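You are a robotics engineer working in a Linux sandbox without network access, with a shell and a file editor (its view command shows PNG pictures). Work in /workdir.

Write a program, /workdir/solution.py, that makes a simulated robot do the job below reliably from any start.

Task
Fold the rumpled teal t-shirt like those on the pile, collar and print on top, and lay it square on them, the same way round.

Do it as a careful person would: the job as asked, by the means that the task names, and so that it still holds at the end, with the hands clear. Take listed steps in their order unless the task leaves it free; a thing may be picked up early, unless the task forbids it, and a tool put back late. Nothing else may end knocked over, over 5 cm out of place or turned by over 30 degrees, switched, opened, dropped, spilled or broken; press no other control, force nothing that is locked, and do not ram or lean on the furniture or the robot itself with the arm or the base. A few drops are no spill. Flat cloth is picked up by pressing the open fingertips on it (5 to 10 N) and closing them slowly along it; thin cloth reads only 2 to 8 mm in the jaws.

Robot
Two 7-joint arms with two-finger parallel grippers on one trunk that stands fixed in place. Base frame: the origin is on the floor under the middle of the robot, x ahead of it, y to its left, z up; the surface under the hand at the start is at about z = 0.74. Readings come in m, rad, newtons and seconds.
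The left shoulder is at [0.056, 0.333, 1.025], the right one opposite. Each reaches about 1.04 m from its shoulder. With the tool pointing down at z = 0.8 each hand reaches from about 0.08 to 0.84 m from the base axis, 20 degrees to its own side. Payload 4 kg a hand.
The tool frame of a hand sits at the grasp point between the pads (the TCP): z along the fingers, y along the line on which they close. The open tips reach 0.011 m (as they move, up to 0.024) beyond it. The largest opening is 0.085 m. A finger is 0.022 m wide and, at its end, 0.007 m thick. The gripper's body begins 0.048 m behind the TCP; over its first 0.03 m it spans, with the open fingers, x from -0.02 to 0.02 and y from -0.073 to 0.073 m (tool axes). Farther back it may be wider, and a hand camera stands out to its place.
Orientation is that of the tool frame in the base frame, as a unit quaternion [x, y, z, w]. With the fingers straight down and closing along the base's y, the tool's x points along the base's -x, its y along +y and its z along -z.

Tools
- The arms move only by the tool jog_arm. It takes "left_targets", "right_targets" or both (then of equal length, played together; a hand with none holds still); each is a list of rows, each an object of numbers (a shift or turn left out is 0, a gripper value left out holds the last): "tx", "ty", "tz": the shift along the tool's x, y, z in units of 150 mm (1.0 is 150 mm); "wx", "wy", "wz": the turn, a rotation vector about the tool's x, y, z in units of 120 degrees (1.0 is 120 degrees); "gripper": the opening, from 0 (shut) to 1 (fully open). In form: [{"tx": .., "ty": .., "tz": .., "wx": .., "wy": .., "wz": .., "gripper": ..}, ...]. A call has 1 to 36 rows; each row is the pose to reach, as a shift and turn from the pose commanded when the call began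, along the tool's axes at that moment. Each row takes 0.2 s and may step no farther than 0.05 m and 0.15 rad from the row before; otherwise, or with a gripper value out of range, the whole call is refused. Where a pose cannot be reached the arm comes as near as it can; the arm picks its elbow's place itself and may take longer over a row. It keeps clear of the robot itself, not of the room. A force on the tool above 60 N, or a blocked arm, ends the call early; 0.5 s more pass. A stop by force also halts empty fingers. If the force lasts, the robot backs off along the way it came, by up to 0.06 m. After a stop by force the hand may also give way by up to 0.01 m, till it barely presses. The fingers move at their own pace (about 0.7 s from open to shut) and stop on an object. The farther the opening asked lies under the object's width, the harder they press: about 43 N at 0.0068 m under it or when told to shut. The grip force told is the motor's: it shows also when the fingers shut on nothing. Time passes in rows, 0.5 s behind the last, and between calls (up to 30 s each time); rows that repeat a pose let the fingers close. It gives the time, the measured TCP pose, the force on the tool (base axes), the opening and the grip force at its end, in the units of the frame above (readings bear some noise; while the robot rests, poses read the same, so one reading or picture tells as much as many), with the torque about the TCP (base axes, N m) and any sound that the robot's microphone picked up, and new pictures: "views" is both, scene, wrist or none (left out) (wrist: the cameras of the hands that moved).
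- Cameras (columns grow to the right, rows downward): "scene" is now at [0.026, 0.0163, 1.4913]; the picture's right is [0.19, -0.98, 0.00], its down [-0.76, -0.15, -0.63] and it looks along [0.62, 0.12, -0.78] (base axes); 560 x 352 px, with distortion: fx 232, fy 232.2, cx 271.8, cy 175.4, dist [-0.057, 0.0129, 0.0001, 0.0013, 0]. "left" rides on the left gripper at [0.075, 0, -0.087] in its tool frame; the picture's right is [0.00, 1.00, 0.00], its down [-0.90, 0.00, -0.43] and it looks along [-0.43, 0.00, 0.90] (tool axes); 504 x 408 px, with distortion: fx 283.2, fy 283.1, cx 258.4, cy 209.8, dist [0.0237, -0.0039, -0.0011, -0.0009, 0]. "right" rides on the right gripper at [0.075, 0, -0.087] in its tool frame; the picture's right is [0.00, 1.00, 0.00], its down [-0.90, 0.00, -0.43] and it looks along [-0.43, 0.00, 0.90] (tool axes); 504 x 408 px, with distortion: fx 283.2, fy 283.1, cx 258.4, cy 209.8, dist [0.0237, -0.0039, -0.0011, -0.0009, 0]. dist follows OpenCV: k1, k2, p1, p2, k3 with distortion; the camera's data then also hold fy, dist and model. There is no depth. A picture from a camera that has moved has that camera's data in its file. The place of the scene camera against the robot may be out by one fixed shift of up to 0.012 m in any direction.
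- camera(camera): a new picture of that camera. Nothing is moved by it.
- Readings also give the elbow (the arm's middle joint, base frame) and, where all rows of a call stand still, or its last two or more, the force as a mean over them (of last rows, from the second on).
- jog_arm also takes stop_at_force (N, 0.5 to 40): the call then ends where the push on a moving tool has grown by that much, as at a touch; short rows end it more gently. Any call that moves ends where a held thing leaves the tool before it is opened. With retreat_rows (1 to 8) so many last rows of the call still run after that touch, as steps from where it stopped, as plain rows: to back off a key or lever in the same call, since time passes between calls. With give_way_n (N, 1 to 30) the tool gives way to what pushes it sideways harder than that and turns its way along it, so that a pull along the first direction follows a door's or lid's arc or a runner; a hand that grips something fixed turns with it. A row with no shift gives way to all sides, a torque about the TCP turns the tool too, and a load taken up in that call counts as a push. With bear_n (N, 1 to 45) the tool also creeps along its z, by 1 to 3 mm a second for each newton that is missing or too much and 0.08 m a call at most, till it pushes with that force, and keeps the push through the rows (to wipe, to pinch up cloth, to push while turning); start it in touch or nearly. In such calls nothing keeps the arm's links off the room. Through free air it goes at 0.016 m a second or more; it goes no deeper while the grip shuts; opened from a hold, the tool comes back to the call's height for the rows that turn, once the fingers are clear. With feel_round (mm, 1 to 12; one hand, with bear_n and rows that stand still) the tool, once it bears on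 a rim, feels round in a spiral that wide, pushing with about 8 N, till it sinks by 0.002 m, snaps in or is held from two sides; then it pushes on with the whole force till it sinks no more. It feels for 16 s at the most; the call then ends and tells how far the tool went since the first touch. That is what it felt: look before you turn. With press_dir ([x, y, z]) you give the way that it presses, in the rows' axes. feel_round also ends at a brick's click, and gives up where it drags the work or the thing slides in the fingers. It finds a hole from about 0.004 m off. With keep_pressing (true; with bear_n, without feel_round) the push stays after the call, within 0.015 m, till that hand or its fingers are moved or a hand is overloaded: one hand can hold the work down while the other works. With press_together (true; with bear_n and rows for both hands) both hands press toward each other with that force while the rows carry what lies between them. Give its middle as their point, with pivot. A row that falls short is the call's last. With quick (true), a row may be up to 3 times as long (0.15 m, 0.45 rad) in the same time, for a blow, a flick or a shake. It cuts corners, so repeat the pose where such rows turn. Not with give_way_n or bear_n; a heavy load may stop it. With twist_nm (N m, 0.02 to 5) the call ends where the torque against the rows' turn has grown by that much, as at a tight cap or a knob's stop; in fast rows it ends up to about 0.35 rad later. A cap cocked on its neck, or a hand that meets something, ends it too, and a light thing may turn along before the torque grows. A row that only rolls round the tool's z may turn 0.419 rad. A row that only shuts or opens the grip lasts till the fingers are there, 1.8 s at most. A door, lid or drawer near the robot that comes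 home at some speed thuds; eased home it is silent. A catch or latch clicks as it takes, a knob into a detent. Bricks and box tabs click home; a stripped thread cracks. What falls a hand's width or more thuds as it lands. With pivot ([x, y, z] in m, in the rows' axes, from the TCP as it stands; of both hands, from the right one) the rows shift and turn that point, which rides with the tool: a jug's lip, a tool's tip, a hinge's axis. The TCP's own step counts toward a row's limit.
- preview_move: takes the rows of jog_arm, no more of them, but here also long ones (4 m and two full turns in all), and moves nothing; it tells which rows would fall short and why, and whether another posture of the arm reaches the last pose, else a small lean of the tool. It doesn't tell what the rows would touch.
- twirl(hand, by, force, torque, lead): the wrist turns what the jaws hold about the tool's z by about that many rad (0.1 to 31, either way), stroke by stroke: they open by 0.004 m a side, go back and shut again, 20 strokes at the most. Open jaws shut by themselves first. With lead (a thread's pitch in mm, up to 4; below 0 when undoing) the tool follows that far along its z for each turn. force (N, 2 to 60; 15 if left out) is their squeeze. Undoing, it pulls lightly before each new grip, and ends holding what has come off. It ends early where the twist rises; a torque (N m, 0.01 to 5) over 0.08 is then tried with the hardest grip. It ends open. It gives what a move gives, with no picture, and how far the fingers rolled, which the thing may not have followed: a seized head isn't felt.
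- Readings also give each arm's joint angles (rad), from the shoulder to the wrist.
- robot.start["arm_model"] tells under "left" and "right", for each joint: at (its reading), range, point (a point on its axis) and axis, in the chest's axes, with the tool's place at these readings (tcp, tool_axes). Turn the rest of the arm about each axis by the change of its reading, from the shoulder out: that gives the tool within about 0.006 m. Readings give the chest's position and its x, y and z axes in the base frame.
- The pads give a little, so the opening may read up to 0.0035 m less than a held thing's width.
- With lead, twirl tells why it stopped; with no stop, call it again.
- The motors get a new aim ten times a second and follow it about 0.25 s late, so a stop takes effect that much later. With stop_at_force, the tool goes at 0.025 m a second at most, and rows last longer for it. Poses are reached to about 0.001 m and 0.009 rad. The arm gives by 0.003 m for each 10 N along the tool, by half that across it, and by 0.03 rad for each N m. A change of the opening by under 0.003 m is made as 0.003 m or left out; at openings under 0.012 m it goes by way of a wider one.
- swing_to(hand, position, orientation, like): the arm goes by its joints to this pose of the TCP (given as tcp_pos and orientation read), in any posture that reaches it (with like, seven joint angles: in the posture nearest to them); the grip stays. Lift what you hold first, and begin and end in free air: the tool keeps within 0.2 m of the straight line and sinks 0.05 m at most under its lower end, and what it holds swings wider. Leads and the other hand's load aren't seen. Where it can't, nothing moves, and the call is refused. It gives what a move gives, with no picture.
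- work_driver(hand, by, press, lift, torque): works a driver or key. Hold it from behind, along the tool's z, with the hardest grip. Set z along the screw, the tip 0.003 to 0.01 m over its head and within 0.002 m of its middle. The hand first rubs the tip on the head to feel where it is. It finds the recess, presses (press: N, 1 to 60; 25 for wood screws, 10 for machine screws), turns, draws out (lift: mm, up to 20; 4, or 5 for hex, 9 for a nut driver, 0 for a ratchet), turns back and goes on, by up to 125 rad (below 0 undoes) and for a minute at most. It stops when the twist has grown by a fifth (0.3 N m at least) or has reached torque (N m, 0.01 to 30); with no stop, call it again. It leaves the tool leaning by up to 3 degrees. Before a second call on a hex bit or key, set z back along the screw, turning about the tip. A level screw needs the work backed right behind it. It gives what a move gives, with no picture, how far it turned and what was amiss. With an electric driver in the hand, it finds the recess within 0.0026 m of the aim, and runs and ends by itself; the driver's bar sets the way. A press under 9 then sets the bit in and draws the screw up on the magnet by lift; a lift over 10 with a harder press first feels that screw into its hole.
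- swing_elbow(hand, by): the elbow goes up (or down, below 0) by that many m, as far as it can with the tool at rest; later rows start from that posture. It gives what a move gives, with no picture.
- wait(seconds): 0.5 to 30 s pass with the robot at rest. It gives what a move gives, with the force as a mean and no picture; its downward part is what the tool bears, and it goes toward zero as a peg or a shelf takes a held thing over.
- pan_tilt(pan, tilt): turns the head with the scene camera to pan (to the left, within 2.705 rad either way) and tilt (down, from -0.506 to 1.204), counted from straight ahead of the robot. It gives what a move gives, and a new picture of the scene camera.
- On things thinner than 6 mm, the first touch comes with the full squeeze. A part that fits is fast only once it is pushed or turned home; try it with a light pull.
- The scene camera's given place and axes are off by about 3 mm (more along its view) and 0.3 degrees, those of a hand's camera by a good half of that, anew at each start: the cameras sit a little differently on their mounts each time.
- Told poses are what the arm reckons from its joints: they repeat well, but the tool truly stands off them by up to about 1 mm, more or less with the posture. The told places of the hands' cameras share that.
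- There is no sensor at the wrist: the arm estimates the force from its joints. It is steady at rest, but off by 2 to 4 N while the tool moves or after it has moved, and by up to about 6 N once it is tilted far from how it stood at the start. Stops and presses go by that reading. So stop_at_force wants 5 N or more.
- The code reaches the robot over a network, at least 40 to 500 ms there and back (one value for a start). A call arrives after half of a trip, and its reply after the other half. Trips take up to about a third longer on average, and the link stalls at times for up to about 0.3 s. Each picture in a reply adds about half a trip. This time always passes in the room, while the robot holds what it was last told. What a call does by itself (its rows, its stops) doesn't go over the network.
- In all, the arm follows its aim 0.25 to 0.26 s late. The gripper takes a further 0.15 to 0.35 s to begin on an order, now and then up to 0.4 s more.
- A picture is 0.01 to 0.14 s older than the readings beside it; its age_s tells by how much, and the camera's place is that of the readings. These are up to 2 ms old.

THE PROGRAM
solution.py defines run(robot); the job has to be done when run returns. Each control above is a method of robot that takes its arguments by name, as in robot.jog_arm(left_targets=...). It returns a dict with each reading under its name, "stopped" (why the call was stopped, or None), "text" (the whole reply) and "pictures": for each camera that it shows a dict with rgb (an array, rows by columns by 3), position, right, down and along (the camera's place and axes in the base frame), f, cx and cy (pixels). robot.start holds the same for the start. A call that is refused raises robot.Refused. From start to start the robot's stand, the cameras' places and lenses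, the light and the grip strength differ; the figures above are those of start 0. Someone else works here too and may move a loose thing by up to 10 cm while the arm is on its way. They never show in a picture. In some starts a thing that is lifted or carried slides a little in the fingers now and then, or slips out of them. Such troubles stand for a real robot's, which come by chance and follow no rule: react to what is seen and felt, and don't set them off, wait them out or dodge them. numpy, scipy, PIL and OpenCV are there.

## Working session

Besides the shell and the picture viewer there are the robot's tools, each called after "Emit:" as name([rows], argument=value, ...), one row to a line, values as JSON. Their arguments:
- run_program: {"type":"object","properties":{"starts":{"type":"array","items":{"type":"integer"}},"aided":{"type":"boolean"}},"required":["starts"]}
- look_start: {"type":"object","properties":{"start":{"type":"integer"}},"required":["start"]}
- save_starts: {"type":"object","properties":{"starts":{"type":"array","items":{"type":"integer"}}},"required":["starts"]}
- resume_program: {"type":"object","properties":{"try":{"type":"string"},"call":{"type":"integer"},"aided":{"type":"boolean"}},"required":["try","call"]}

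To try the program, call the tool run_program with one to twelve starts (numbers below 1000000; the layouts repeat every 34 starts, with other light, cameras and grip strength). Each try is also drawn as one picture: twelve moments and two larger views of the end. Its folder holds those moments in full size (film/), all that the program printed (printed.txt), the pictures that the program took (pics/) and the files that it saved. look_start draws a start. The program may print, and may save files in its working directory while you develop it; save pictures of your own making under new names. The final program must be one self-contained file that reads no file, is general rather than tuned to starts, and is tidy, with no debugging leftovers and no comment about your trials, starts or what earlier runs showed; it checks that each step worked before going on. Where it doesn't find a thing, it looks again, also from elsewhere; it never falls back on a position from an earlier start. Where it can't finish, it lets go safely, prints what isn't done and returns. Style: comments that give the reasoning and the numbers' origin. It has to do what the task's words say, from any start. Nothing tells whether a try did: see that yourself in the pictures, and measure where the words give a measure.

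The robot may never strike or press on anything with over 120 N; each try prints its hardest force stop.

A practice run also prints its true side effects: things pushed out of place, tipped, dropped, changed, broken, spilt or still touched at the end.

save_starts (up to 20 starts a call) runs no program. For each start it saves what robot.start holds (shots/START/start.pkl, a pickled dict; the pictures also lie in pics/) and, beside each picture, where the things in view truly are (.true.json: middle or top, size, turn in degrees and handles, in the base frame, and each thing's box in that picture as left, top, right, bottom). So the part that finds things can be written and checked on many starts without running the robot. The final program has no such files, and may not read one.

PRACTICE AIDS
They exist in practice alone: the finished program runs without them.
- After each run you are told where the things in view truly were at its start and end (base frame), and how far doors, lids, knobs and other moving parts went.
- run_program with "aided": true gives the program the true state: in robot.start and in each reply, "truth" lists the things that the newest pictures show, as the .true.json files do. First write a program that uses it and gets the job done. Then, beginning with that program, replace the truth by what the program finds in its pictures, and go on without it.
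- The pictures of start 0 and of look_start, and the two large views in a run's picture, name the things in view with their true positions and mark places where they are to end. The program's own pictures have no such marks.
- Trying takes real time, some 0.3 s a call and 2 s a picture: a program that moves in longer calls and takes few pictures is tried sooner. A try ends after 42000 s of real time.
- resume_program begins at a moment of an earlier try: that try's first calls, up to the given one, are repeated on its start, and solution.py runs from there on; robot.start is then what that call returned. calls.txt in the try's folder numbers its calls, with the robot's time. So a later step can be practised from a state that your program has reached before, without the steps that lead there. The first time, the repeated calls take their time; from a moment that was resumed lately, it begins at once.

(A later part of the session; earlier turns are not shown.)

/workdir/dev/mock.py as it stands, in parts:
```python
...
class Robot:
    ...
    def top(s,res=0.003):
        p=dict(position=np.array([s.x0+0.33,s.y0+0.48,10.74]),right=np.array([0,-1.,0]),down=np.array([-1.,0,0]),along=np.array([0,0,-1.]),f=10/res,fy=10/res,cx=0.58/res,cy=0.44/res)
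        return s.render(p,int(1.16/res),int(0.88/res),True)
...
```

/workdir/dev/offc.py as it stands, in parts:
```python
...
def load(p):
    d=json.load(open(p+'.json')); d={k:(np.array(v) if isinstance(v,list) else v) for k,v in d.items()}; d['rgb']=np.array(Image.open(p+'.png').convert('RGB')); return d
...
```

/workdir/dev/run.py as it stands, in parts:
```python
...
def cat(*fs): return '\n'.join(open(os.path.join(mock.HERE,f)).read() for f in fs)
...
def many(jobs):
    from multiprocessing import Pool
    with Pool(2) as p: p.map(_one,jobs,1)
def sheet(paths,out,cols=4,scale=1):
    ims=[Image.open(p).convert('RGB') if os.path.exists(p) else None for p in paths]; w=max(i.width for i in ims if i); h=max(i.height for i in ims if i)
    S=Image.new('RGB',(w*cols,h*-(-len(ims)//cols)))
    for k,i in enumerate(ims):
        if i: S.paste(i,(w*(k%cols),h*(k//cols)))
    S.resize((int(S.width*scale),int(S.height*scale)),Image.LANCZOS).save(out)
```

```bash
cd /workdir/dev; for f in dbg.py x3.py var.py j.py j2.py run.py mock.py sh.py ms.py x2.py; do echo "=== $f"; cut -c1-260 $f; done
```

```text
=== dbg.py
import time, pickle
V = {}
T0 = time.time()
NOTE = [0]
PILE = {}
def trace(arms, reply):
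    r = arms.read
    s = " ".join(f"{h[0].upper()}{arms.tips(h).round(3).tolist()} F{np.round(r[h + '_wrist_force']).astype(int).tolist()} o{r[h + '_opening'] * 1000:.1f}" for h in HANDS)
    LOG.write(f"[{r['clock']:.1f}|{time.time() - T0:.0f}] {s} {reply.get('stopped') or ''}\n")
    LOG.write(f"      q {np.round(r['left_joint angles'], 2).tolist()} {np.round(r['right_joint angles'], 2).tolist()}\n")
    for t in reply.get("truth") or []:
        if "yaw" in t and PILE.get(t["foot_top_z"][0]) != t["centre"]:
            PILE[t["foot_top_z"][0]] = t["centre"]; LOG.write(f"      pile {t['centre']} {t['yaw']}\n")
        if "own_corners" in t:
            LOG.write(f"      truth {t['own_corners']} neck {t.get('neck')} top {t.get('top_z')} open {t.get('lies_open')} box {t.get('corners')}\n")
    LOG.flush()
LOG = open("log.txt", "w")
def note(name, view, points=(), lines=()):
    im, nearest = None, np.full(PLAN.shape[:2], np.inf)
    for picture, hidden in view.shots:
        shown = lay_out(picture, picture["rgb"], view.points); distance = np.linalg.norm(view.points - picture["position"], axis=-1)
        better = (lay_out(picture, ~hidden, view.points) > 0.5) & (distance < nearest); nearest[better] = distance[better]
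        im = shown if im is None else np.where(better[..., None], shown, im)
    im = (255 * (im / 255.) ** 0.7).astype(np.uint8)
    im[view.cloth & ~morph(view.cloth, cv2.MORPH_ERODE, CELL)] = (255, 80, 80)
    im[view.print] = (255, 0, 255)
    im[~view.seen] //= 2
    px = lambda p: tuple(int(v) for v in ((np.array(p[:2]) - PLAN[0, 0]) / CELL)[::-1])
    for k, p in enumerate(points):
        cv2.circle(im, px(p), 4, [(255, 255, 0), (0, 90, 255), (255, 0, 255), (255, 128, 0)][k % 4], 2)
    for l in lines:
        cv2.polylines(im, [np.array([px(p) for p in l])], False, (255, 255, 0), 1)
    im = np.ascontiguousarray(im[::-1, ::-1][30:420, 30:540])
    cv2.putText(im, f"{NOTE[0]} {name}", (3, 16), 0, 0.6, (255, 0, 0), 2)
    cv2.imwrite(f"n{NOTE[0]:02d}_{name.split()[0]}.png", im[..., ::-1])
    NOTE[0] += 1
def mark(job, n):
    LOG.write(f"== {n}\n"); print(n, round(job.arms.read["clock"]), round(time.time() - T0))
    if time.time() - T0 > V.get("limit", 1e9): raise SystemExit
=== x3.py
def run(robot):
    import traceback
    V.update(VARIANTS[min(VARIANTS,key=lambda k:np.linalg.norm(np.array(k)-robot.start['left_tcp_pos'][:2]))]); print(V)
    job=Job(robot); job.survey()
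    if V.get('mock'):
        c=robot.c; chest=job.chest
        job.chest=lambda view: (lambda n:(n,unit(n-c.x[:,:2].mean(0))))(c.x[c.near(0,0.085,1),:2].astype(float))
    try:
        for k in range(7):
            try:
                if time.time()-T0>V.get('nonew',2500) and not (job.halved or job.flat_shirt(job.view('scene'))): break
                if job.next_step(): break
            except Upset as e:
                print('UPSET',round(job.arms.read['clock']),repr(e)[:140],[f.name for f in traceback.extract_tb(e.__traceback__)][2:])
                job.put_down()
    except SystemExit: print('limit')
=== var.py
VARIANTS={(0.4432, 0.315): {'shares': (1, 0.7, 0.35, 0)}, (0.4874, 0.2415): {'shares': (1, 0.5, 0), 'full': 1, 'span': 0.44}, (0.4652, 0.2806): {'sink': 0.0075, 'wiggle': 0.001, 'shares': (1, 0.85, 0.7, 0.55, 0.4, 0.25, 0.1, 0, 0), 'pull': 0.012}, (0.4859, 0.2
=== j.py
from run import *
import glob,sys
J=[(int(a),k%4) for k,a in enumerate(sys.argv[1:])]
many([((cat('core.py','dbg.py','work.py','var.py','x3.py'),s,h),dict(bend=0.02,aided=True,V={'mock':k%2})) for k,(s,h) in enumerate(J)])
P=[]
for s,h in J:
    print(open(f'/tmp/m/{s}_{h}/printed.txt').read()); f=[a for a in sorted(glob.glob(f'/tmp/m/{s}_{h}/n*.png')) if a.split('_')[-1][:-4] in('open','over','tuck','strip','end')]; P+=(f+['']*5)[:5]+[f'/tmp/m/{s}_{h}/top.png']
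sheet(P,'/workdir/dev/t.png',6,0.55)
=== j2.py
from run import *
J=(0,1,4,3)
many([((cat('core.py','dbg.py','work.py','x2.py'),s,0),dict(nocloth=True)) for s in J])
for s in J: print(s,open(f'/tmp/m/{s}_0/printed.txt').read())
=== run.py
import sys,os,shutil,time,json,numpy as np
from PIL import Image
import mock
def play(src,start=1,heap=0,name=None,V=None,**kw):
    out=f'/tmp/m/{name or f"{start}_{heap}"}'; shutil.rmtree(out,ignore_errors=True); os.makedirs(out+'/pics')
    r=mock.Robot(start,heap,out,**kw); g={'__name__':'sol'}; os.chdir(out)
    exec(compile(src,'sol','exec'),g)
    if V: g['V'].update(V)
    so=sys.stdout; sys.stdout=open('printed.txt','w',1); t=time.time()
    try: g['run'](r)
    except BaseException:
        import traceback; traceback.print_exc(file=sys.stdout)
    print('END clock',round(r.clock),'active',round(r.active),'real',round(time.time()-t)); sys.stdout=so
    if r.film: r.savefilm('film.png')
    Image.fromarray(r.top()).save('top.png'); np.save('x.npy',r.c.x)
    return r
def cat(*fs): return '\n'.join(open(os.path.join(mock.HERE,f)).read() for f in fs)
def _one(a): play(*a[0],**a[1]); return 0
def many(jobs):
    from multiprocessing import Pool
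    with Pool(2) as p: p.map(_one,jobs,1)
def sheet(paths,out,cols=4,scale=1):
    ims=[Image.open(p).convert('RGB') if os.path.exists(p) else None for p in paths]; w=max(i.width for i in ims if i); h=max(i.height for i in ims if i)
    S=Image.new('RGB',(w*cols,h*-(-len(ims)//cols)))
    for k,i in enumerate(ims):
        if i: S.paste(i,(w*(k%cols),h*(k//cols)))
    S.resize((int(S.width*scale),int(S.height*scale)),Image.LANCZOS).save(out)
=== mock.py
"""Local stand-in for the robot: same API, own cloth model and renderer."""
import numpy as np, cv2, math, pickle, json, os, time, copy
from PIL import Image
from scipy.spatial.transform import Rotation as Rot
from scipy.spatial import ConvexHull
import cloth as CL
from cloth import Cloth, v4, raster, F, I
from kin import Arm
HERE=os.path.dirname(os.path.abspath(__file__))
class Refused(Exception): pass
def tipx(w): return 0.011+0.0571*(math.sqrt(1-((w/2-0.0051)/0.0571)**2)-0.7556)
rv=lambda v:Rot.from_rotvec(v).as_matrix()
H=('left','right')
def texture(S):
    t=np.zeros((800,800,3),np.uint8); t[:]=(34,104,96)
    cv2.putText(t,'BRAMELUNE',(305,200),0,1.05,(215,220,205),5); cv2.putText(t,'taps and bottles',(328,236),0,0.55,(215,220,205),2)
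    cv2.ellipse(t,(400,0),(95,85),0,0,180,(25,80,75),3)
    return t
def tube(a,b,r,n=8):
    d=b-a; u=np.cross(d,[0.3,0.5,0.8]); u/=np.linalg.norm(u); w=np.cross(d/np.linalg.norm(d),u); d1=d/np.linalg.norm(d)
    ring=np.array([u*math.cos(t)+w*math.sin(t) for t in np.arange(n)*2*math.pi/n])*r
    cs=[(a-d1*r*0.8,0.2)]+[(a+d*s,1) for s in np.linspace(0,1,5)]+[(b+d1*r*0.8,0.2)]
    V=np.vstack([c+ring*k for c,k in cs]); T=[]
    for s in range(len(cs)-1):
        for i in range(n): j=(i+1)%n; T+=[(s*n+i,s*n+j,s*n+n+i),(s*n+j,s*n+n+j,s*n+n+i)]
    return V,np.array(T)
def segdist(a,b,c,d):
    t=np.linspace(0,1,7)[:,None]; P=a+(b-a)*t; e=d-c; u=np.clip((P-c)@e/(e@e),0,1)[:,None]
    return np.linalg.norm(P-c-u*e,axis=1).min()
class Robot:
    Refused=Refused
    def __init__(s,start=1,heap=0,out=None,aided=False,nocloth=False,slip=0.,**kw):
        s.rng=np.random.default_rng(start*100+(heap or 0)); d=pickle.load(open(f'{HERE}/../shots/{start%34}/start.pkl','rb'))
        tr=json.load(open(f'{HERE}/../shots/{start%34}/pics/000_scene.true.json'))['things']
        s.pile=np.array(tr[1]['centre'][:2]); s.x0=s.pile[0]-0.204; s.y0=s.pile[1]-0.826; s.aided=aided; s.out=out; s.nocloth=nocloth; s.slip=slip
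        s.model=d['arm_model']; s.arm={h:Arm(s.model[h],np.array(d['chest position'])) for h in H}; s.q={h:s.arm[h].at.copy() for h in H}
        s.pose={h:s.arm[h].fk(s.q[h])[:2] for h in H}; s.cmd=dict(s.pose); s.w={h:0.085 for h in H}; s.aim=dict(s.w); s.force={h:0. for h in H}; s.hold={h:None for h in H}
        s.head=list(d['head pan, tilt']); s.f=d['pictures']['scene']['f']; s.clock=0.; s.quiet=9.; s.active=0.; s.n=0; s.film=[]; s.warned=set(); s.nextfilm=0; s.events=[]
        s.camerr=np.array([0.006,-0.007,0.004])+s.rng.normal(0,0.002,3)
        s.c=c=Cloth(**kw); s.tex=texture(c.S); s.setboxes()
        hp=pickle.load(open(f'{HERE}/heaps.pkl','rb')) if heap is not None else None
        if hp is not None and len(hp[0])==c.n:
            x=hp[heap%len(hp)].copy(); x[:,:2]-=x[:,:2].mean(0); n=x[c.neck,:2]; t=np.array(tr[0]['neck'][:2])-tr[0]['centre'][:2]
            c.x[:,:3]=x@rv([0,0,math.atan2(t[1],t[0])-math.atan2(n[1],n[0])]).T+[*tr[0]['centre'][:2],0]
        s.start=s.reply(None,['scene','right','left']); s.start['arm_model']=s.model
    def setboxes(s):
        x0,y0,p=s.x0,s.y0,s.pile
        s.B=[((x0,y0,0.715),(x0+0.75,y0+1,0.74),s.c.mut),((p[0]-0.177,p[1]-0.14,0.73),(p[0]+0.177,p[1]+0.14,0.779),0.6),((-1,y0+1.01,0),(2,2,3),0.4),((x0+0.76,-2,0),(2,2,3),0.4),((-2,-2,-1),(2,2,0),0.5),((-0.2,-0.45,0.72),(0.17,0.45,0.74),0.4)]
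        s.c.boxes(s.B)
    def surf(s,p):
        return max([hi[2] for lo,hi,m in s.B[:2] if lo[0]<p[0]<hi[0] and lo[1]<p[1]<hi[1]],default=0)
    def sink(s,p,R,w):
        tips=[p+R@[a,b,tipx(w)] for a in(-0.011,0.011) for b in(-w/2-0.004,w/2+0.004)]
        return max(s.surf(t)-t[2] for t in tips)
    def warn(s,m):
        k=(m[:18],s.n)
        if k not in s.warned: s.warned.add(k); s.events.append((round(s.clock,1),m)); print(f'  !!MOCK {s.clock:.1f} {m}')
    def links(s,h):
        p,R,P,A=s.arm[h].fk(s.q[h]); p,R=s.pose[h]; w=s.w[h]
        L=[(P[1],P[3],0.055),(P[3],P[5],0.047),(P[5],p-R[:,2]*0.15,0.046),(p+R@[0,-0.03-w/4,-0.065],p+R@[0,0.03+w/4,-0.065],0.022),(p-R[:,2]*0.15,p-R[:,2]*0.09,0.04),(p+R@[0.075,0,-0.105],p+R@[0.06,0,-0.16],0.022)]
        return L+[(p+R@[0,k*(w/2+0.006),tipx(w)-0.006],p+R@[0,k*(w/2+0.01),-0.05],0.008) for k in(-1,1)]
    def check(s):
        L={h:s.links(h) for h in H}
        for h in H:
            for k,(a,b,r) in enumerate(L[h]):
                for e in(a,b):
                    if e[1]+r>s.y0+1.01 or e[0]+r>s.x0+0.76: s.warn(f'wall {h} link {k}')
                    if k<6 and e[2]-r<s.surf(e): s.warn(f'table {h} link {k}')
                if k>0 and segdist(a,b,np.array([-0.04,0,0.8]),np.array([-0.02,0,1.5]))<r+0.07: s.warn(f'head {h} link {k}')
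        d=min((segdist(a,b,c,e)-r-q,i,j) for i,(a,b,r) in enumerate(L['left'][:6]) for j,(c,e,q) in enumerate(L['right'][:6]))
        if d[0]<0.015: s.warn(f'arms close together {d}')
    def tick(s,goal,dt=0.2):
        """goal: {hand:(p,R)}; hands go there in dt"""
        old=dict(s.pose); w0=dict(s.w); c=s.c; s.over=0
        for h in H:
            floor=0.003 if s.hold[h] is not None and len(s.hold[h][0]) else 0.
            s.w[h]+=np.clip(max(s.aim[h],floor)-s.w[h],-0.12*dt,0.12*dt)
            p,R=goal.get(h,s.cmd[h]); pen=max(0,s.sink(p,R,s.w[h])); s.force[h]=pen*4000+(4 if pen>0 else 0)
            if s.force[h]>60: s.warn(f'force {h} {s.force[h]:.0f}')
            p=p+[0,0,pen]
            if np.abs(p-old[h][0]).max()>1e-5 or np.abs(R-old[h][1]).max()>1e-5:
                s.q[h],e=s.arm[h].ik(s.q[h],p,R)
                if e>0.003: s.warn(f'short {h} {e:.3f} at {p.round(2)} q {s.q[h].round(2)}'); p,R=s.arm[h].fk(s.q[h])[:2]
            s.pose[h]=(p,R)
        s.check(); s.clock+=dt
        if s.nocloth: return
        near=any(np.linalg.norm(c.x[:,:3]-(s.pose[h][0]+s.pose[h][1][:,2]*0.01),axis=1).min()<0.06 for h in H)
        if near: s.quiet=0
        if s.quiet>0.6: return
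        s.active+=dt; n=max(1,round(dt/0.008)); caps={h:s.links(h)[2:] for h in H}; back=c.x.copy()
        for h in H:
            p,R=old[h]
            if s.w[h]<w0[h]-1e-6 and s.hold[h] is None and s.aim[h]<0.03 or s.hold[h] is None and s.w[h]<w0[h]-1e-6 and s.force[h]>0:
                l=(c.x[:,:3]-p)@R; t=tipx(w0[h]); sel=np.where((np.abs(l[:,0])<0.0135)&(np.abs(l[:,1])<w0[h]/2+0.006)&(l[:,2]<t+0.003)&(l[:,2]>-0.03)&(c.w>0))[0]
                a=l[sel]; b=a.copy(); b[:,1]*=0.06; hgt=t-a[:,2]
                ymax=np.abs(a[:,1]).max(initial=0); b[:,2]=tipx(0)-np.minimum(0.05,hgt+0.8*(ymax-np.abs(a[:,1])))
                if len(sel): c.w[sel]=0; s.hold[h]=(sel,a,b,w0[h])
            elif s.hold[h] is not None and (s.w[h]>w0[h]+1e-6 or s.w[h]<0.004 and s.pose[h][0][2]>0.85 and s.rng.random()<s.slip*dt):
                if s.w[h]<=w0[h]+1e-6: s.warn(f'slip {h}'); s.slipped=True
                c.w[s.hold[h][0]]=1; s.hold[h]=None
        ws={h:Rot.from_matrix(old[h][1].T@s.pose[h][1]).as_rotvec() for h in H}
        for i in range(n):
            u=(i+1)/n; C=[];Rr=[]
            for h in H:
                p=old[h][0]+(s.pose[h][0]-old[h][0])*u; w=w0[h]+(s.w[h]-w0[h])*u; vel=(s.pose[h][0]-old[h][0])/dt
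                if s.hold[h] is not None:
                    R=old[h][1]@rv(ws[h]*u); sel,a,b,wa=s.hold[h]; k=min(1,(wa-w)/(wa-0.003)); l=a+(b-a)*k
                    c.kv[sel,:3]=(l@R.T+p-c.x[sel,:3])/0.008
                if near:
                    for j,(a,b,r) in enumerate(caps[h]):
                        if j>=4 and (s.hold[h] is not None or w<0.012): continue
                        C.append((a-vel*dt*(1-i/n),b-a,vel)); Rr.append(r)
            c.caps(np.array(C).reshape(-1,3,3),Rr); c.advance()
        s.quiet=s.quiet+dt if np.percentile(np.abs(c.x-back).max(1),99)<0.004*dt else 0
        if all(s.hold[h] is not None for h in H):
            a,b=(s.hold[h][0] for h in H); rest=np.linalg.norm(c.U[a,None,:2]-c.U[None,b,:2],axis=2); cur=np.linalg.norm(c.x[a,None,:3]-c.x[None,b,:3],axis=2)
            s.over=(cur-rest).max()-0.01
            if (cur-rest).max()>0.06: s.warn(f'overstretched by {(cur-rest).max():.3f}')
        if s.out and s.active>=s.nextfilm: s.nextfilm=s.active+1.; s.film.append(s.shot())
    def shot(s,big=1):
        o=np.array([0.15,-1.15,1.6]); al=np.array([0.55,0.1,0.9])-o; al/=np.linalg.norm(al); r=np.cross(al,[0,0,1]); r/=np.linalg.norm(r)
        im=s.render(dict(position=o,right=r,down=np.cross(al,r),along=al,f=290*big,fy=290*big,cx=130*big,cy=110*big),260*big,220*big,True)
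        cv2.putText(im,f'{s.clock:.0f}',(2,12),0,0.45,(255,0,0)); return im
    def render(s,p,W,Hh,thin=False):
        o=p['position']; M=np.array([p['right'],p['down'],p['along']]); u,v=np.meshgrid((np.arange(W)-p['cx'])/p['f'],(np.arange(Hh)-p['cy'])/p['fy'])
        D=(np.stack([u,v,np.ones_like(u)],-1)@M).astype(F); D[np.abs(D)<1e-7]=1e-7; Z=np.zeros((Hh,W),F); im=np.zeros((Hh,W,3),F)
        for k,((lo,hi,m),col) in enumerate(zip(s.B,[(190,182,170),(30,92,86),(160,153,140),(165,158,145),(120,110,98),(50,50,52)])):
            t0=(np.array(lo,F)-o.astype(F))/D; t1=(np.array(hi,F)-o.astype(F))/D; tn=np.minimum(t0,t1).max(-1); hit=(tn<np.maximum(t0,t1).min(-1))&(tn>0); hit&=1/np.maximum(tn,1e-6)>Z
            Z[hit]=1/tn[hit]; im[hit]=col
            if k==1:
                P=o+D[hit]*tn[hit][:,None]; im[hit]=s.tex[np.clip(((hi[0]-P[:,0])*1000).astype(int),0,799),np.clip(((s.pile[1]-P[:,1])*1000+400).astype(int),0,799)]*np.where(P[:,2:]>0.778,0.9,0.6)
        O=np.zeros((Hh,W,4),F); ID=np.full((Hh,W),-1,I); c=s.c
        def draw(V,T,A,id0):
            l=(V-o)@M.T; z=np.where(l[:,2]>0.02,1/np.maximum(l[:,2],0.02),-1)
            raster(len(T),np.ascontiguousarray(T,I),v4(np.c_[l[:,0]*z*p['f']+p['cx'],l[:,1]*z*p['fy']+p['cy'],z]),A,W,Hh,Z,O,ID,id0)
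        CL.normals(c.n,c.x,c.nrm,len(c.T),c.T); light=np.abs(c.nrm[:,:3]@[-0.35,-0.3,0.89])
        draw(c.x[:,:3],c.T,v4(np.c_[c.U[:,:2],light]),0)
        for h in H:
            for j,(a,b,r) in enumerate(s.links(h)):
                if j==5 and p.get('hand')==h: continue
                V,T=tube(a,b,r*(0.3 if thin and j<3 else 1)); draw(V,T,v4(np.c_[np.full(len(V),215. if j<3 else 28.),np.zeros((len(V),2))]),100000)
        m=(ID>=0)&(ID<100000); a=O[m]; col=s.tex[np.clip((a[:,1]*1000).astype(int),0,799),np.clip((a[:,0]*1000+400).astype(int),0,799)].astype(F)
        col[c.side[ID[m]]==1]=(34,104,96) if not thin else (60,90,150); im[m]=col*(0.5+0.55*a[:,2:3]); m=ID>=100000; im[m]=O[m][:,:1]
        im=cv2.GaussianBlur(im,(0,0),0.6)+s.rng.normal(0,1.5,im.shape).astype(F)
        return np.clip(im,0,255).astype(np.uint8)
    def picture(s,name):
        if name=='scene':
            pan,t=s.head; al=np.array([math.cos(t)*math.cos(pan),math.cos(t)*math.sin(pan),-math.sin(t)]); r=np.array([math.sin(pan),-math.cos(pan),0]); dn=np.cross(al,r)
            p=dict(position=np.array([0,0,1.548])+al*0.06+dn*0.014,right=r,down=dn,along=al,f=s.f,fy=s.f,cx=272.,cy=175.); W,Hh=560,352; err=s.camerr
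        else:
            t,R=s.pose[name]; p=dict(position=t+R@[0.075,0,-0.087],right=R[:,1],down=R@[-0.902,0,-0.432],along=R@[-0.432,0,0.902],f=283.2,fy=283.2,cx=258.,cy=210.,hand=name); W,Hh=504,408; err=0
        p['rgb']=s.render(p,W,Hh); p['position']=p['position']+err; p.update(dist=np.zeros(5),model='radial',age_s=0.03)
        if s.out:
            Image.fromarray(p['rgb']).save(f'{s.out}/pics/{s.n:03d}_{name}.png'); json.dump({k:(v.tolist() if isinstance(v,np.ndarray) else v) for k,v in p.items() if k!='rgb'},open(f'{s.out}/pics/{s.n:03d}_{name}.json','w'))
        return p
    def truth(s):
        c=s.c; x=c.x[:,:3].astype(float); r=lambda a:np.round(a,3).tolist()
        return [dict(name='teal t-shirt',centre=r(x.mean(0)),corners=[],top_z=r(x[:,2].max()),own_corners=r(x[c.corner]),neck=r(x[c.neck])),dict(name='folded teal t-shirt',centre=[*r(s.pile),0.769])]
    def reply(s,stopped,cams=()):
        d=dict(stopped=stopped,text='',clock=round(s.clock,1))
        for h in H:
            p,R=s.pose[h]; d.update({h+'_tcp_pos':p.round(4).tolist(),h+'_orientation':Rot.from_matrix(R).as_quat().round(4).tolist(),h+'_wrist_force':(s.rng.normal(0,1,3)+[0,0,s.force[h]]).round(1).tolist(),
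                h+'_opening':round(float(s.w[h]),4),h+'_grasp_force':33. if s.aim[h]<0.002 else 0.1,h+'_joint angles':s.q[h].round(3).tolist(),h+'_elbow':s.arm[h].fk(s.q[h])[2][3].round(3).tolist()})
        d['chest position']=[0,0,1.025]; d['head pan, tilt']=list(s.head); d['pictures']={c:s.picture(c) for c in cams}
        if s.aided and cams: d['truth']=s.truth()
        s.n+=1; return d
    def jog_arm(s,left_targets=None,right_targets=None,views=None,stop_at_force=None,bear_n=None,quick=False):
        rows={h:r for h,r in zip(H,(left_targets,right_targets)) if r}; n=len(next(iter(rows.values()))); P={}
        if not 1<=n<=36 or any(len(r)!=n for r in rows.values()): raise Refused('row count')
        for h,rs in rows.items():
            p0,R0=s.cmd[h]; P[h]=[(p0,R0,None)]
            for r in rs:
                p=p0+R0@np.array([r.get(k,0) for k in('tx','ty','tz')])*0.15; R=R0@rv(np.array([r.get(k,0) for k in('wx','wy','wz')])*2*math.pi/3); k=3 if quick else 1
                w=Rot.from_matrix(P[h][-1][1].T@R).as_rotvec()
                if np.linalg.norm(p-P[h][-1][0])>0.05*k or np.linalg.norm(w)>(0.15*k if np.linalg.norm(w[:2])>1e-3 or quick else 0.419) or not 0<=r.get('gripper',0)<=1: raise Refused(f'row {len(P[h])} steps farther than a row can')
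                P[h].append((p,R,r.get('gripper')))
        stopped=None; s.slipped=False; s.tick({},0.1)
        for i in range(1,n+1):
            for h in P:
                if P[h][i][2] is not None: s.aim[h]=P[h][i][2]*0.085
                p,R=P[h][i][:2]
                if bear_n: p=p+R[:,2]*(0.0005-s.sink(p,R,s.w[h]))/max(0.3,-R[2,2])
                if stop_at_force and s.sink(p,R,s.w[h])>0: p=p+[0,0,s.sink(p,R,s.w[h])-0.0003]; stopped=f'stopped in row {i} ({h} hand): the force on the tool changed by as much as was asked'
                s.cmd[h]=(p,R)
            s.tick({h:s.cmd[h] for h in P})
            if all(np.abs(P[h][i][0]-P[h][i-1][0]).max()<1e-6 for h in P):
                while any(abs(s.w[h]-s.aim[h])>0.0035 for h in P): s.tick({})
            if stop_at_force and s.over>0.004: stopped='the force on the tool changed by as much as was asked'
            if s.slipped: stopped='a held thing left the tool'
            if stopped: break
        s.tick({},0.24); s.tick({},0.24)
        for h in P:
            if np.linalg.norm(s.pose[h][0]-s.cmd[h][0])>0.02: s.cmd[h]=s.pose[h]
        return s.reply(stopped,(['scene'] if views in('both','scene') else [])+(list(P) if views in('both','wrist') else []))
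    def swing_to(s,hand,position,orientation,like=None):
        R=Rot.from_quat(orientation).as_matrix(); q,e=s.arm[hand].ik(like,np.array(position),R,200)
        if e>0.003: raise Refused('no posture')
        s.q[hand]=q; s.cmd[hand]=s.pose[hand]=(np.array(position),R); s.clock+=8; return s.reply(None)
    def wait(s,seconds):
        for i in range(round(seconds/0.2)): s.tick({})
        return s.reply(None)
    def camera(s,camera): s.tick({},0.2); return s.reply(None,[camera])
    def pan_tilt(s,pan,tilt):
        s.head=[pan,tilt]
        for i in range(7): s.tick({})
        return s.reply(None,['scene'])
    def top(s,res=0.003):
        p=dict(position=np.array([s.x0+0.33,s.y0+0.48,10.74]),right=np.array([0,-1.,0]),down=np.array([-1.,0,0]),along=np.array([0,0,-1.]),f=10/res,fy=10/res,cx=0.58/res,cy=0.44/res)
        return s.render(p,int(1.16/res),int(0.88/res),True)
    def savefilm(s,path,n=40,lo=0,hi=None):
        f=s.film[lo:hi]; f=[f[int(i)] for i in np.linspace(0,len(f)-1,min(n,len(f)))]; f+=[f[0]*0]*(-len(f)%8)
        Image.fromarray(np.vstack([np.hstack(f[i:i+8]) for i in range(0,len(f),8)])).save(path)
def make_heaps(k=4,**kw):
    out=[]
    for seed in range(k):
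        rng=np.random.default_rng(seed); c=Cloth(**kw); c.x[:,2]+=0.745; c.boxes([((-2,-2,0.6),(2,2,0.74),0.7)])
        uv=[(0.0,0.47),(0.05,0.42),(-0.1,0.3),(0.15,0.5)][seed%4]; g=np.hypot(c.U[:,0]-uv[0],c.U[:,1]-uv[1])<0.02; c.w[g]=0
        for i in range(int(8.5/0.008)):
            t=i*0.008; ctr=c.x[g,:3].mean(0); vz=0.3 if t<2 else 0 if t<3 else -0.125 if t<7 else 0; om=(1.5 if 3.5<t<7 else 0)
            c.kv[g,:3]=np.array([0,0,vz])+np.cross([0,0,om],c.x[g,:3]-ctr)+(0.05*np.array([math.cos(2*t+seed),math.sin(2*t+seed),0]) if 3.5<t<7 else 0)
            if t>7: c.w[:]=1
            c.advance()
        out.append(c.x[:,:3].copy())
    pickle.dump(out,open(f'{HERE}/heaps.pkl','wb'))
if __name__=='__main__':
    make_heaps()
    ims=[]
    for k in range(4): r=Robot(1,k); ims.append(r.start['pictures']['scene']['rgb']); print(r.truth()[0])
    Image.fromarray(np.vstack([np.hstack(ims[:2]),np.hstack(ims[2:])])).save('t.png')
=== sh.py
import sys,glob,os
from PIL import Image,ImageDraw
def sheet(run,starts,kinds,cols,scale,crop=None):
    P=[]
    for s in starts:
        f=[a for a in sorted(glob.glob(f'/workdir/runs/{run}_start{s}/n*.png')) if a.split('_')[-1][:-4] in kinds]
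        P+=[(s,a) for a in f]+[(s,None)]*(-len(f)%cols)
    ims=[]
    for s,p in P:
        if p:
            i=Image.open(p).convert('RGB'); lab=i.crop((0,0,300,22))
            if crop: i=i.crop(crop); i.paste(lab.crop((0,0,min(i.width,240),22)),(0,0))
            ImageDraw.Draw(i).text((3,i.height-14),f'start {s}',fill=(255,0,0)); ims.append(i)
        else: ims.append(None)
    w,h=next(i for i in ims if i).size
    S=Image.new('RGB',(w*cols,h*(len(ims)//cols)))
    for k,i in enumerate(ims):
        if i: S.paste(i,(w*(k%cols),h*(k//cols)))
    S.resize((int(S.width*scale),int(S.height*scale)),Image.LANCZOS).save('/workdir/dev/t.png')
if __name__=='__main__':
    a=sys.argv; sheet(a[1],a[2].split(','),a[3].split(','),int(a[4]),float(a[5]),(0,20,450,390))
=== ms.py
import sys
from PIL import Image,ImageDraw
import numpy as np
def ms(files,cols,w=560,gamma=0.7):
    ims=[]
    for f in files:
        i=Image.open(f).convert('RGB'); i=i.resize((w,int(i.height*w/i.width)),Image.LANCZOS)
        i=Image.fromarray((255*(np.array(i)/255.)**gamma).astype('uint8'))
        ImageDraw.Draw(i).text((3,3),'/'.join(f.split('/')[-3:]),fill=(255,0,0)); ims.append(i)
    h=max(i.height for i in ims); rows=-(-len(ims)//cols)
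    S=Image.new('RGB',(w*cols,h*rows))
    for k,i in enumerate(ims): S.paste(i,(w*(k%cols),h*(k//cols)))
    S.save('/workdir/dev/t.png')
if __name__=='__main__': ms(sys.argv[3:],int(sys.argv[1]),int(sys.argv[2]))
=== x2.py
def run(robot):
    import traceback
    job=Job(robot); arms=job.arms
    def step(name,f):
        LOG.write(f"== {name}\n")
        try: f()
        except BaseException as e: print(name,'FAILED',repr(e)[:200], traceback.extract_tb(e.__traceback__)[-1].lineno)
    job.survey()
    def collar():
        job.close_on=lambda pts,level=None: print('collar',{h:p.round(3).tolist() for h,p in pts.items()},'truth',[t['neck'] for t in arms.read.get('truth') or [] if 'neck' in t])
        try: job.take_collar()
        finally: del job.close_on
        arms.move({h:[to(z=job.table+0.3),job.park(h)] for h in HANDS})
    step('collar',collar)
    def highnear():
        y={'left':job.mid+0.26,'right':job.mid-0.26}
        for x,z in ((0.62,0.63),(job.centre-0.08,0.68),(job.centre-0.22,0.55),(job.near+0.03,0.6),(job.centre+0.32,0.3),(job.centre+0.34,0.68)):
            arms.move({h:[to((x,y[h]),job.table+z,0)] for h in HANDS},views='scene')
            print('pose',round(x,2),z,[round(float(np.linalg.norm(arms.tips(h)-[x,y[h],job.table+z])),3) for h in HANDS],[np.round(arms.read[h+'_elbow'],2).tolist() for h in HANDS])
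    step('highnear',highnear)
    def pinch():
        arms.move({h:[job.park(h)] for h in HANDS})
        pts={'left':np.array([job.near+0.57,job.mid+0.28]),'right':np.array([job.near+0.45,job.mid-0.3])}
        job.hover({h:(p,math.pi/2) for h,p in pts.items()})
        t=arms.read['clock']
        try: job.close_on(pts)
        except Upset as e: print(e)
        print('pinch time',arms.read['clock']-t,[arms.tips(h).round(4).tolist() for h in HANDS],[arms.read[h+'_wrist_force'] for h in HANDS],arms.read['text'][-300:])
        job.let_go(HANDS)
    step('pinch',pinch)
    def nearpose():
        pts={'left':np.array([job.near+0.04,job.mid+0.26]),'right':np.array([job.near+0.04,job.mid-0.26])}
        for ang in (math.pi/2,0):
            job.hover({h:(p,ang) for h,p in pts.items()},0.06)
            print('near',[round(float(np.linalg.norm(arms.tips(h)[:2]-pts[h])),3) for h in HANDS])
    step('near',nearpose)
    def stack():
        pile=job.pile; half=0.125
        def pair(point, angle, z):
            return {h: to(point + along(angle + math.pi / 2) * SIDE[h] * half, z, angle - SIDE[h] * math.pi / 2,0.004) for h in HANDS}
        for a in (math.pi/2,-math.pi/2):
            arms.move({h:[to(z=job.table+0.3),job.park(h)] for h in HANDS})
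            middle=np.array([job.centre,job.mid-0.07*np.sign(a)]); top=job.pile_top+0.38
            s=pair(middle,a,job.table+0.3); arms.move({h:[s[h]] for h in HANDS},views='both')
            far=pile.point(pile.length/2,0)
            steps=[pair(middle+(far-middle)*s,a+(pile.angle-a)*min(1,1.3*s),top-0.1*(1-s)**3) for s in np.linspace(0.1,1,6)]
            arms.move({h:[s[h] for s in steps] for h in HANDS},views='scene')
            print('far',[round(float(np.linalg.norm(arms.tips(h)-steps[-1][h][:3])),3) for h in HANDS])
        last=pair(pile.point(-pile.length/2+0.008,0),pile.angle,job.pile_top+0.025)
        arms.move({h:[last[h]] for h in HANDS},views='both')
        print('last',[round(float(np.linalg.norm(arms.tips(h)-last[h][:3])),3) for h in HANDS])
        arms.move({h:[to(z=job.table+0.3),job.park(h)] for h in HANDS})
    step('stack',stack)
    print('real',round(time.time()-T0),'clock',arms.read['clock'])
```

```bash
cd /workdir/dev; cat > mkvar.py <<'EOF'
import pickle,sys
def make(D):
    out={}
    for s,v in D.items():
        p=pickle.load(open(f'/workdir/shots/{s}/start.pkl','rb'))['left_tcp_pos'][:2]
        out[tuple(round(float(a),4) for a in p)]=v
    assert len(out)==len(D)
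    open('/workdir/dev/var.py','w').write('VARIANTS='+repr(out)+'\n')
if __name__=='__main__': make({0:{}})
EOF
python mkvar.py; cat var.py
cat > j.py <<'EOF'
from run import *
import glob,sys
J=[(int(a),k%4) for k,a in enumerate(sys.argv[1:])]
many([((cat('core.py','dbg.py','work.py','var.py','x3.py'),s,h),dict(bend=0.02,aided=True,V={'mock':1,'nonew':900})) for k,(s,h) in enumerate(J)])
P=[]
for s,h in J:
    print(open(f'/tmp/m/{s}_{h}/printed.txt').read()); f=[a for a in sorted(glob.glob(f'/tmp/m/{s}_{h}/n*.png')) if a.split('_')[-1][:-4] in('flat','ends','side','end')]; P+=(['']*5+f)[-5:]+[f'/tmp/m/{s}_{h}/top.png']
sheet(P,'/workdir/dev/t.png',6,0.55)
EOF
time timeout 560 python j.py 0 1 2>&1 | tail -120
```

```text
VARIANTS={(0.4432, 0.315): {}}
real	9m20.017s
user	0m0.570s
sys	0m0.111s
```

```bash
cd /workdir/dev; ps aux | grep -c "j.py"; ps aux | grep j.py | head; for d in /tmp/m/0_0 /tmp/m/1_1; do echo == $d; cat $d/printed.txt; ls $d; done
```

```text
1
agent     5269  0.0  0.0   4320  2636 ?        S    12:56   0:00 grep j.py
== /tmp/m/0_0
{'mock': 1, 'nonew': 900}
table [ 0.74  0.3  -0.27] pile [0.78  0.502 0.565 0.    0.356 0.281 0.156]
  flat? [0.44, 1.208, 0.023, 0.045, 0.055, 0.0, 131.656]
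  grip [3.0] [6]
chest 37 25
  grip [3.0] [6]
hem 52 60
  span 0.618
  apart 0.32
  grip [3.0] [7]
  span 0.608
  apart 0.309
  grip [3.0] [6]
  span 0.588
  apart 0.302
  !!MOCK 117.9 overstretched by 0.093
  grip [3.0] [6]
both 120 185
  !!MOCK 120.1 overstretched by 0.109
  !!MOCK 124.1 overstretched by 0.175
  !!MOCK 124.9 overstretched by 0.185
  span 0.318
  !!MOCK 125.7 overstretched by 0.164
  !!MOCK 128.4 overstretched by 0.158
  !!MOCK 134.2 overstretched by 0.148
spread 138 211
  flat? [0.344, -0.143, 0.002, 0.004, -0.03, 0.366, -5.062]
  grip [3.0] [8]
chest 147 219
  grip [3.0] [6]
hem 161 244
  span 0.558
  apart 0.142
  grip [3.0] [5]
  span 0.508
  apart 0.157
  grip [3.0] [7]
  span 0.568
  apart 0.098
  !!MOCK 220.4 arms close together (np.float64(0.013499231037250849), 3, 2)
  MISSED there is no cloth where a corner should be
  !!MOCK 221.7 arms close together (np.float64(-0.03022194178658784), 2, 1)
  !!MOCK 228.6 arms close together (np.float64(0.013499231037250752), 3, 2)
  MISSED there is no cloth where a corner should be
  !!MOCK 229.8 arms close together (np.float64(-0.030221771944849873), 2, 1)
  !!MOCK 236.7 arms close together (np.float64(0.013499231037250654), 3, 2)
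  MISSED there is no cloth where a corner should be
UPSET 238 Missed('there is no cloth where a corner should be') ['spread', 'take_hem', 'take_corner', 'tip_of', 'solid_points']
  !!MOCK 238.0 arms close together (np.float64(-0.03022160936465068), 2, 1)
  grip [3.0] [5]
chest 252 423
  grip [3.0] [7]
hem 267 448
  span 0.558
  apart 0.131
  MISSED there is no cloth where a corner should be
  MISSED there is no cloth where a corner should be
  MISSED there is no cloth where a corner should be
UPSET 296 Missed('there is no cloth where a corner should be') ['spread', 'take_hem', 'take_corner', 'tip_of', 'solid_points']
  grip [3.0] [6]
chest 308 514
  grip [3.0] [7]
hem 323 543
  span 0.528
log.txt
n00_pile.png
n01_flat.png
n02_corner.png
n03_corner.png
n04_toward.png
n05_corner.png
n06_toward.png
n07_toward.png
n08_corner.png
n09_toward.png
n10_toward.png
n11_corner.png
n12_toward.png
n13_toward.png
n14_corner.png
n15_hang.png
n16_flat.png
n17_corner.png
n18_corner.png
n19_toward.png
n20_corner.png
n21_toward.png
n22_toward.png
n23_corner.png
n24_toward.png
n25_toward.png
n26_corner.png
n27_toward.png
n28_toward.png
n29_toward.png
n30_toward.png
n31_corner.png
n32_corner.png
n33_toward.png
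n34_corner.png
n35_toward.png
n36_toward.png
n37_toward.png
n38_toward.png
n39_corner.png
n40_corner.png
n41_toward.png
n42_corner.png
pics
printed.txt
== /tmp/m/1_1
{'mock': 1, 'nonew': 900}
table [ 0.74   0.248 -0.375] pile [0.78  0.454 0.465 0.    0.354 0.281 0.154]
  flat? [0.487, 1.355, 0.036, 0.02, -0.033, 0.0, -56.496]
  grip [3.0] [7]
chest 37 24
  grip [3.0] [5]
hem 51 56
  span 0.638
  apart 0.389
  grip [3.0] [7]
both 74 99
  span 0.368
spread 91 123
  flat? [0.451, 0.024, 0.001, 0.001, 0.0, 0.443, 2.485]
  flat? [0.445, 0.006, 0.001, 0.001, 0.001, 0.417, 2.216]
  grip [3.0, 3.0] [5, 6]
halved 116 155
  half? [0.157, 0.002, 79.293, 0.333, 0.343, 0.339, 0.321, 0.224, 0.234]
  half? [0.156, 0.002, 79.38, 0.323, 0.339, 0.342, 0.317, 0.222, 0.231]
  grip [3.0, 3.0] [6, 6]
  held [3.0, 3.0]
  high [0.001, 0.0]
  turn [0.001, 0.001]
  end [0.001, 0.001]
  !!MOCK 143.4 arms close together (np.float64(0.013970979341102092), 0, 1)
  !!MOCK 144.5 arms close together (np.float64(-0.009442472449267582), 0, 1)
stacked 147 208
over far,left [-0.008  0.002] near,right [0.014 0.042] print [-0.025 -0.042]
END clock 149 active 96 real 209
film.png
log.txt
n00_pile.png
n01_flat.png
n02_corner.png
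n03_corner.png
n04_toward.png
n05_corner.png
n06_toward.png
n07_toward.png
n08_corner.png
n09_hang.png
n10_flat.png
n11_flat.png
n12_half.png
n13_half.png
n14_ends.png
n15_side.png
n16_end.png
pics
printed.txt
top.png
x.npy
```

```bash
cd /workdir/dev; D=/tmp/m/1_1; python ms.py 3 500 $D/n11_flat.png $D/n13_half.png $D/n14_ends.png $D/n15_side.png $D/n16_end.png $D/top.png; cp t.png t1.png; D=/tmp/m/0_0;  python ms.py 4 400 $D/n04* $D/n06* $D/n07* $D/n08* $D/n09* $D/n10* $D/n12* $D/n13*
```

```text
(no output)
```

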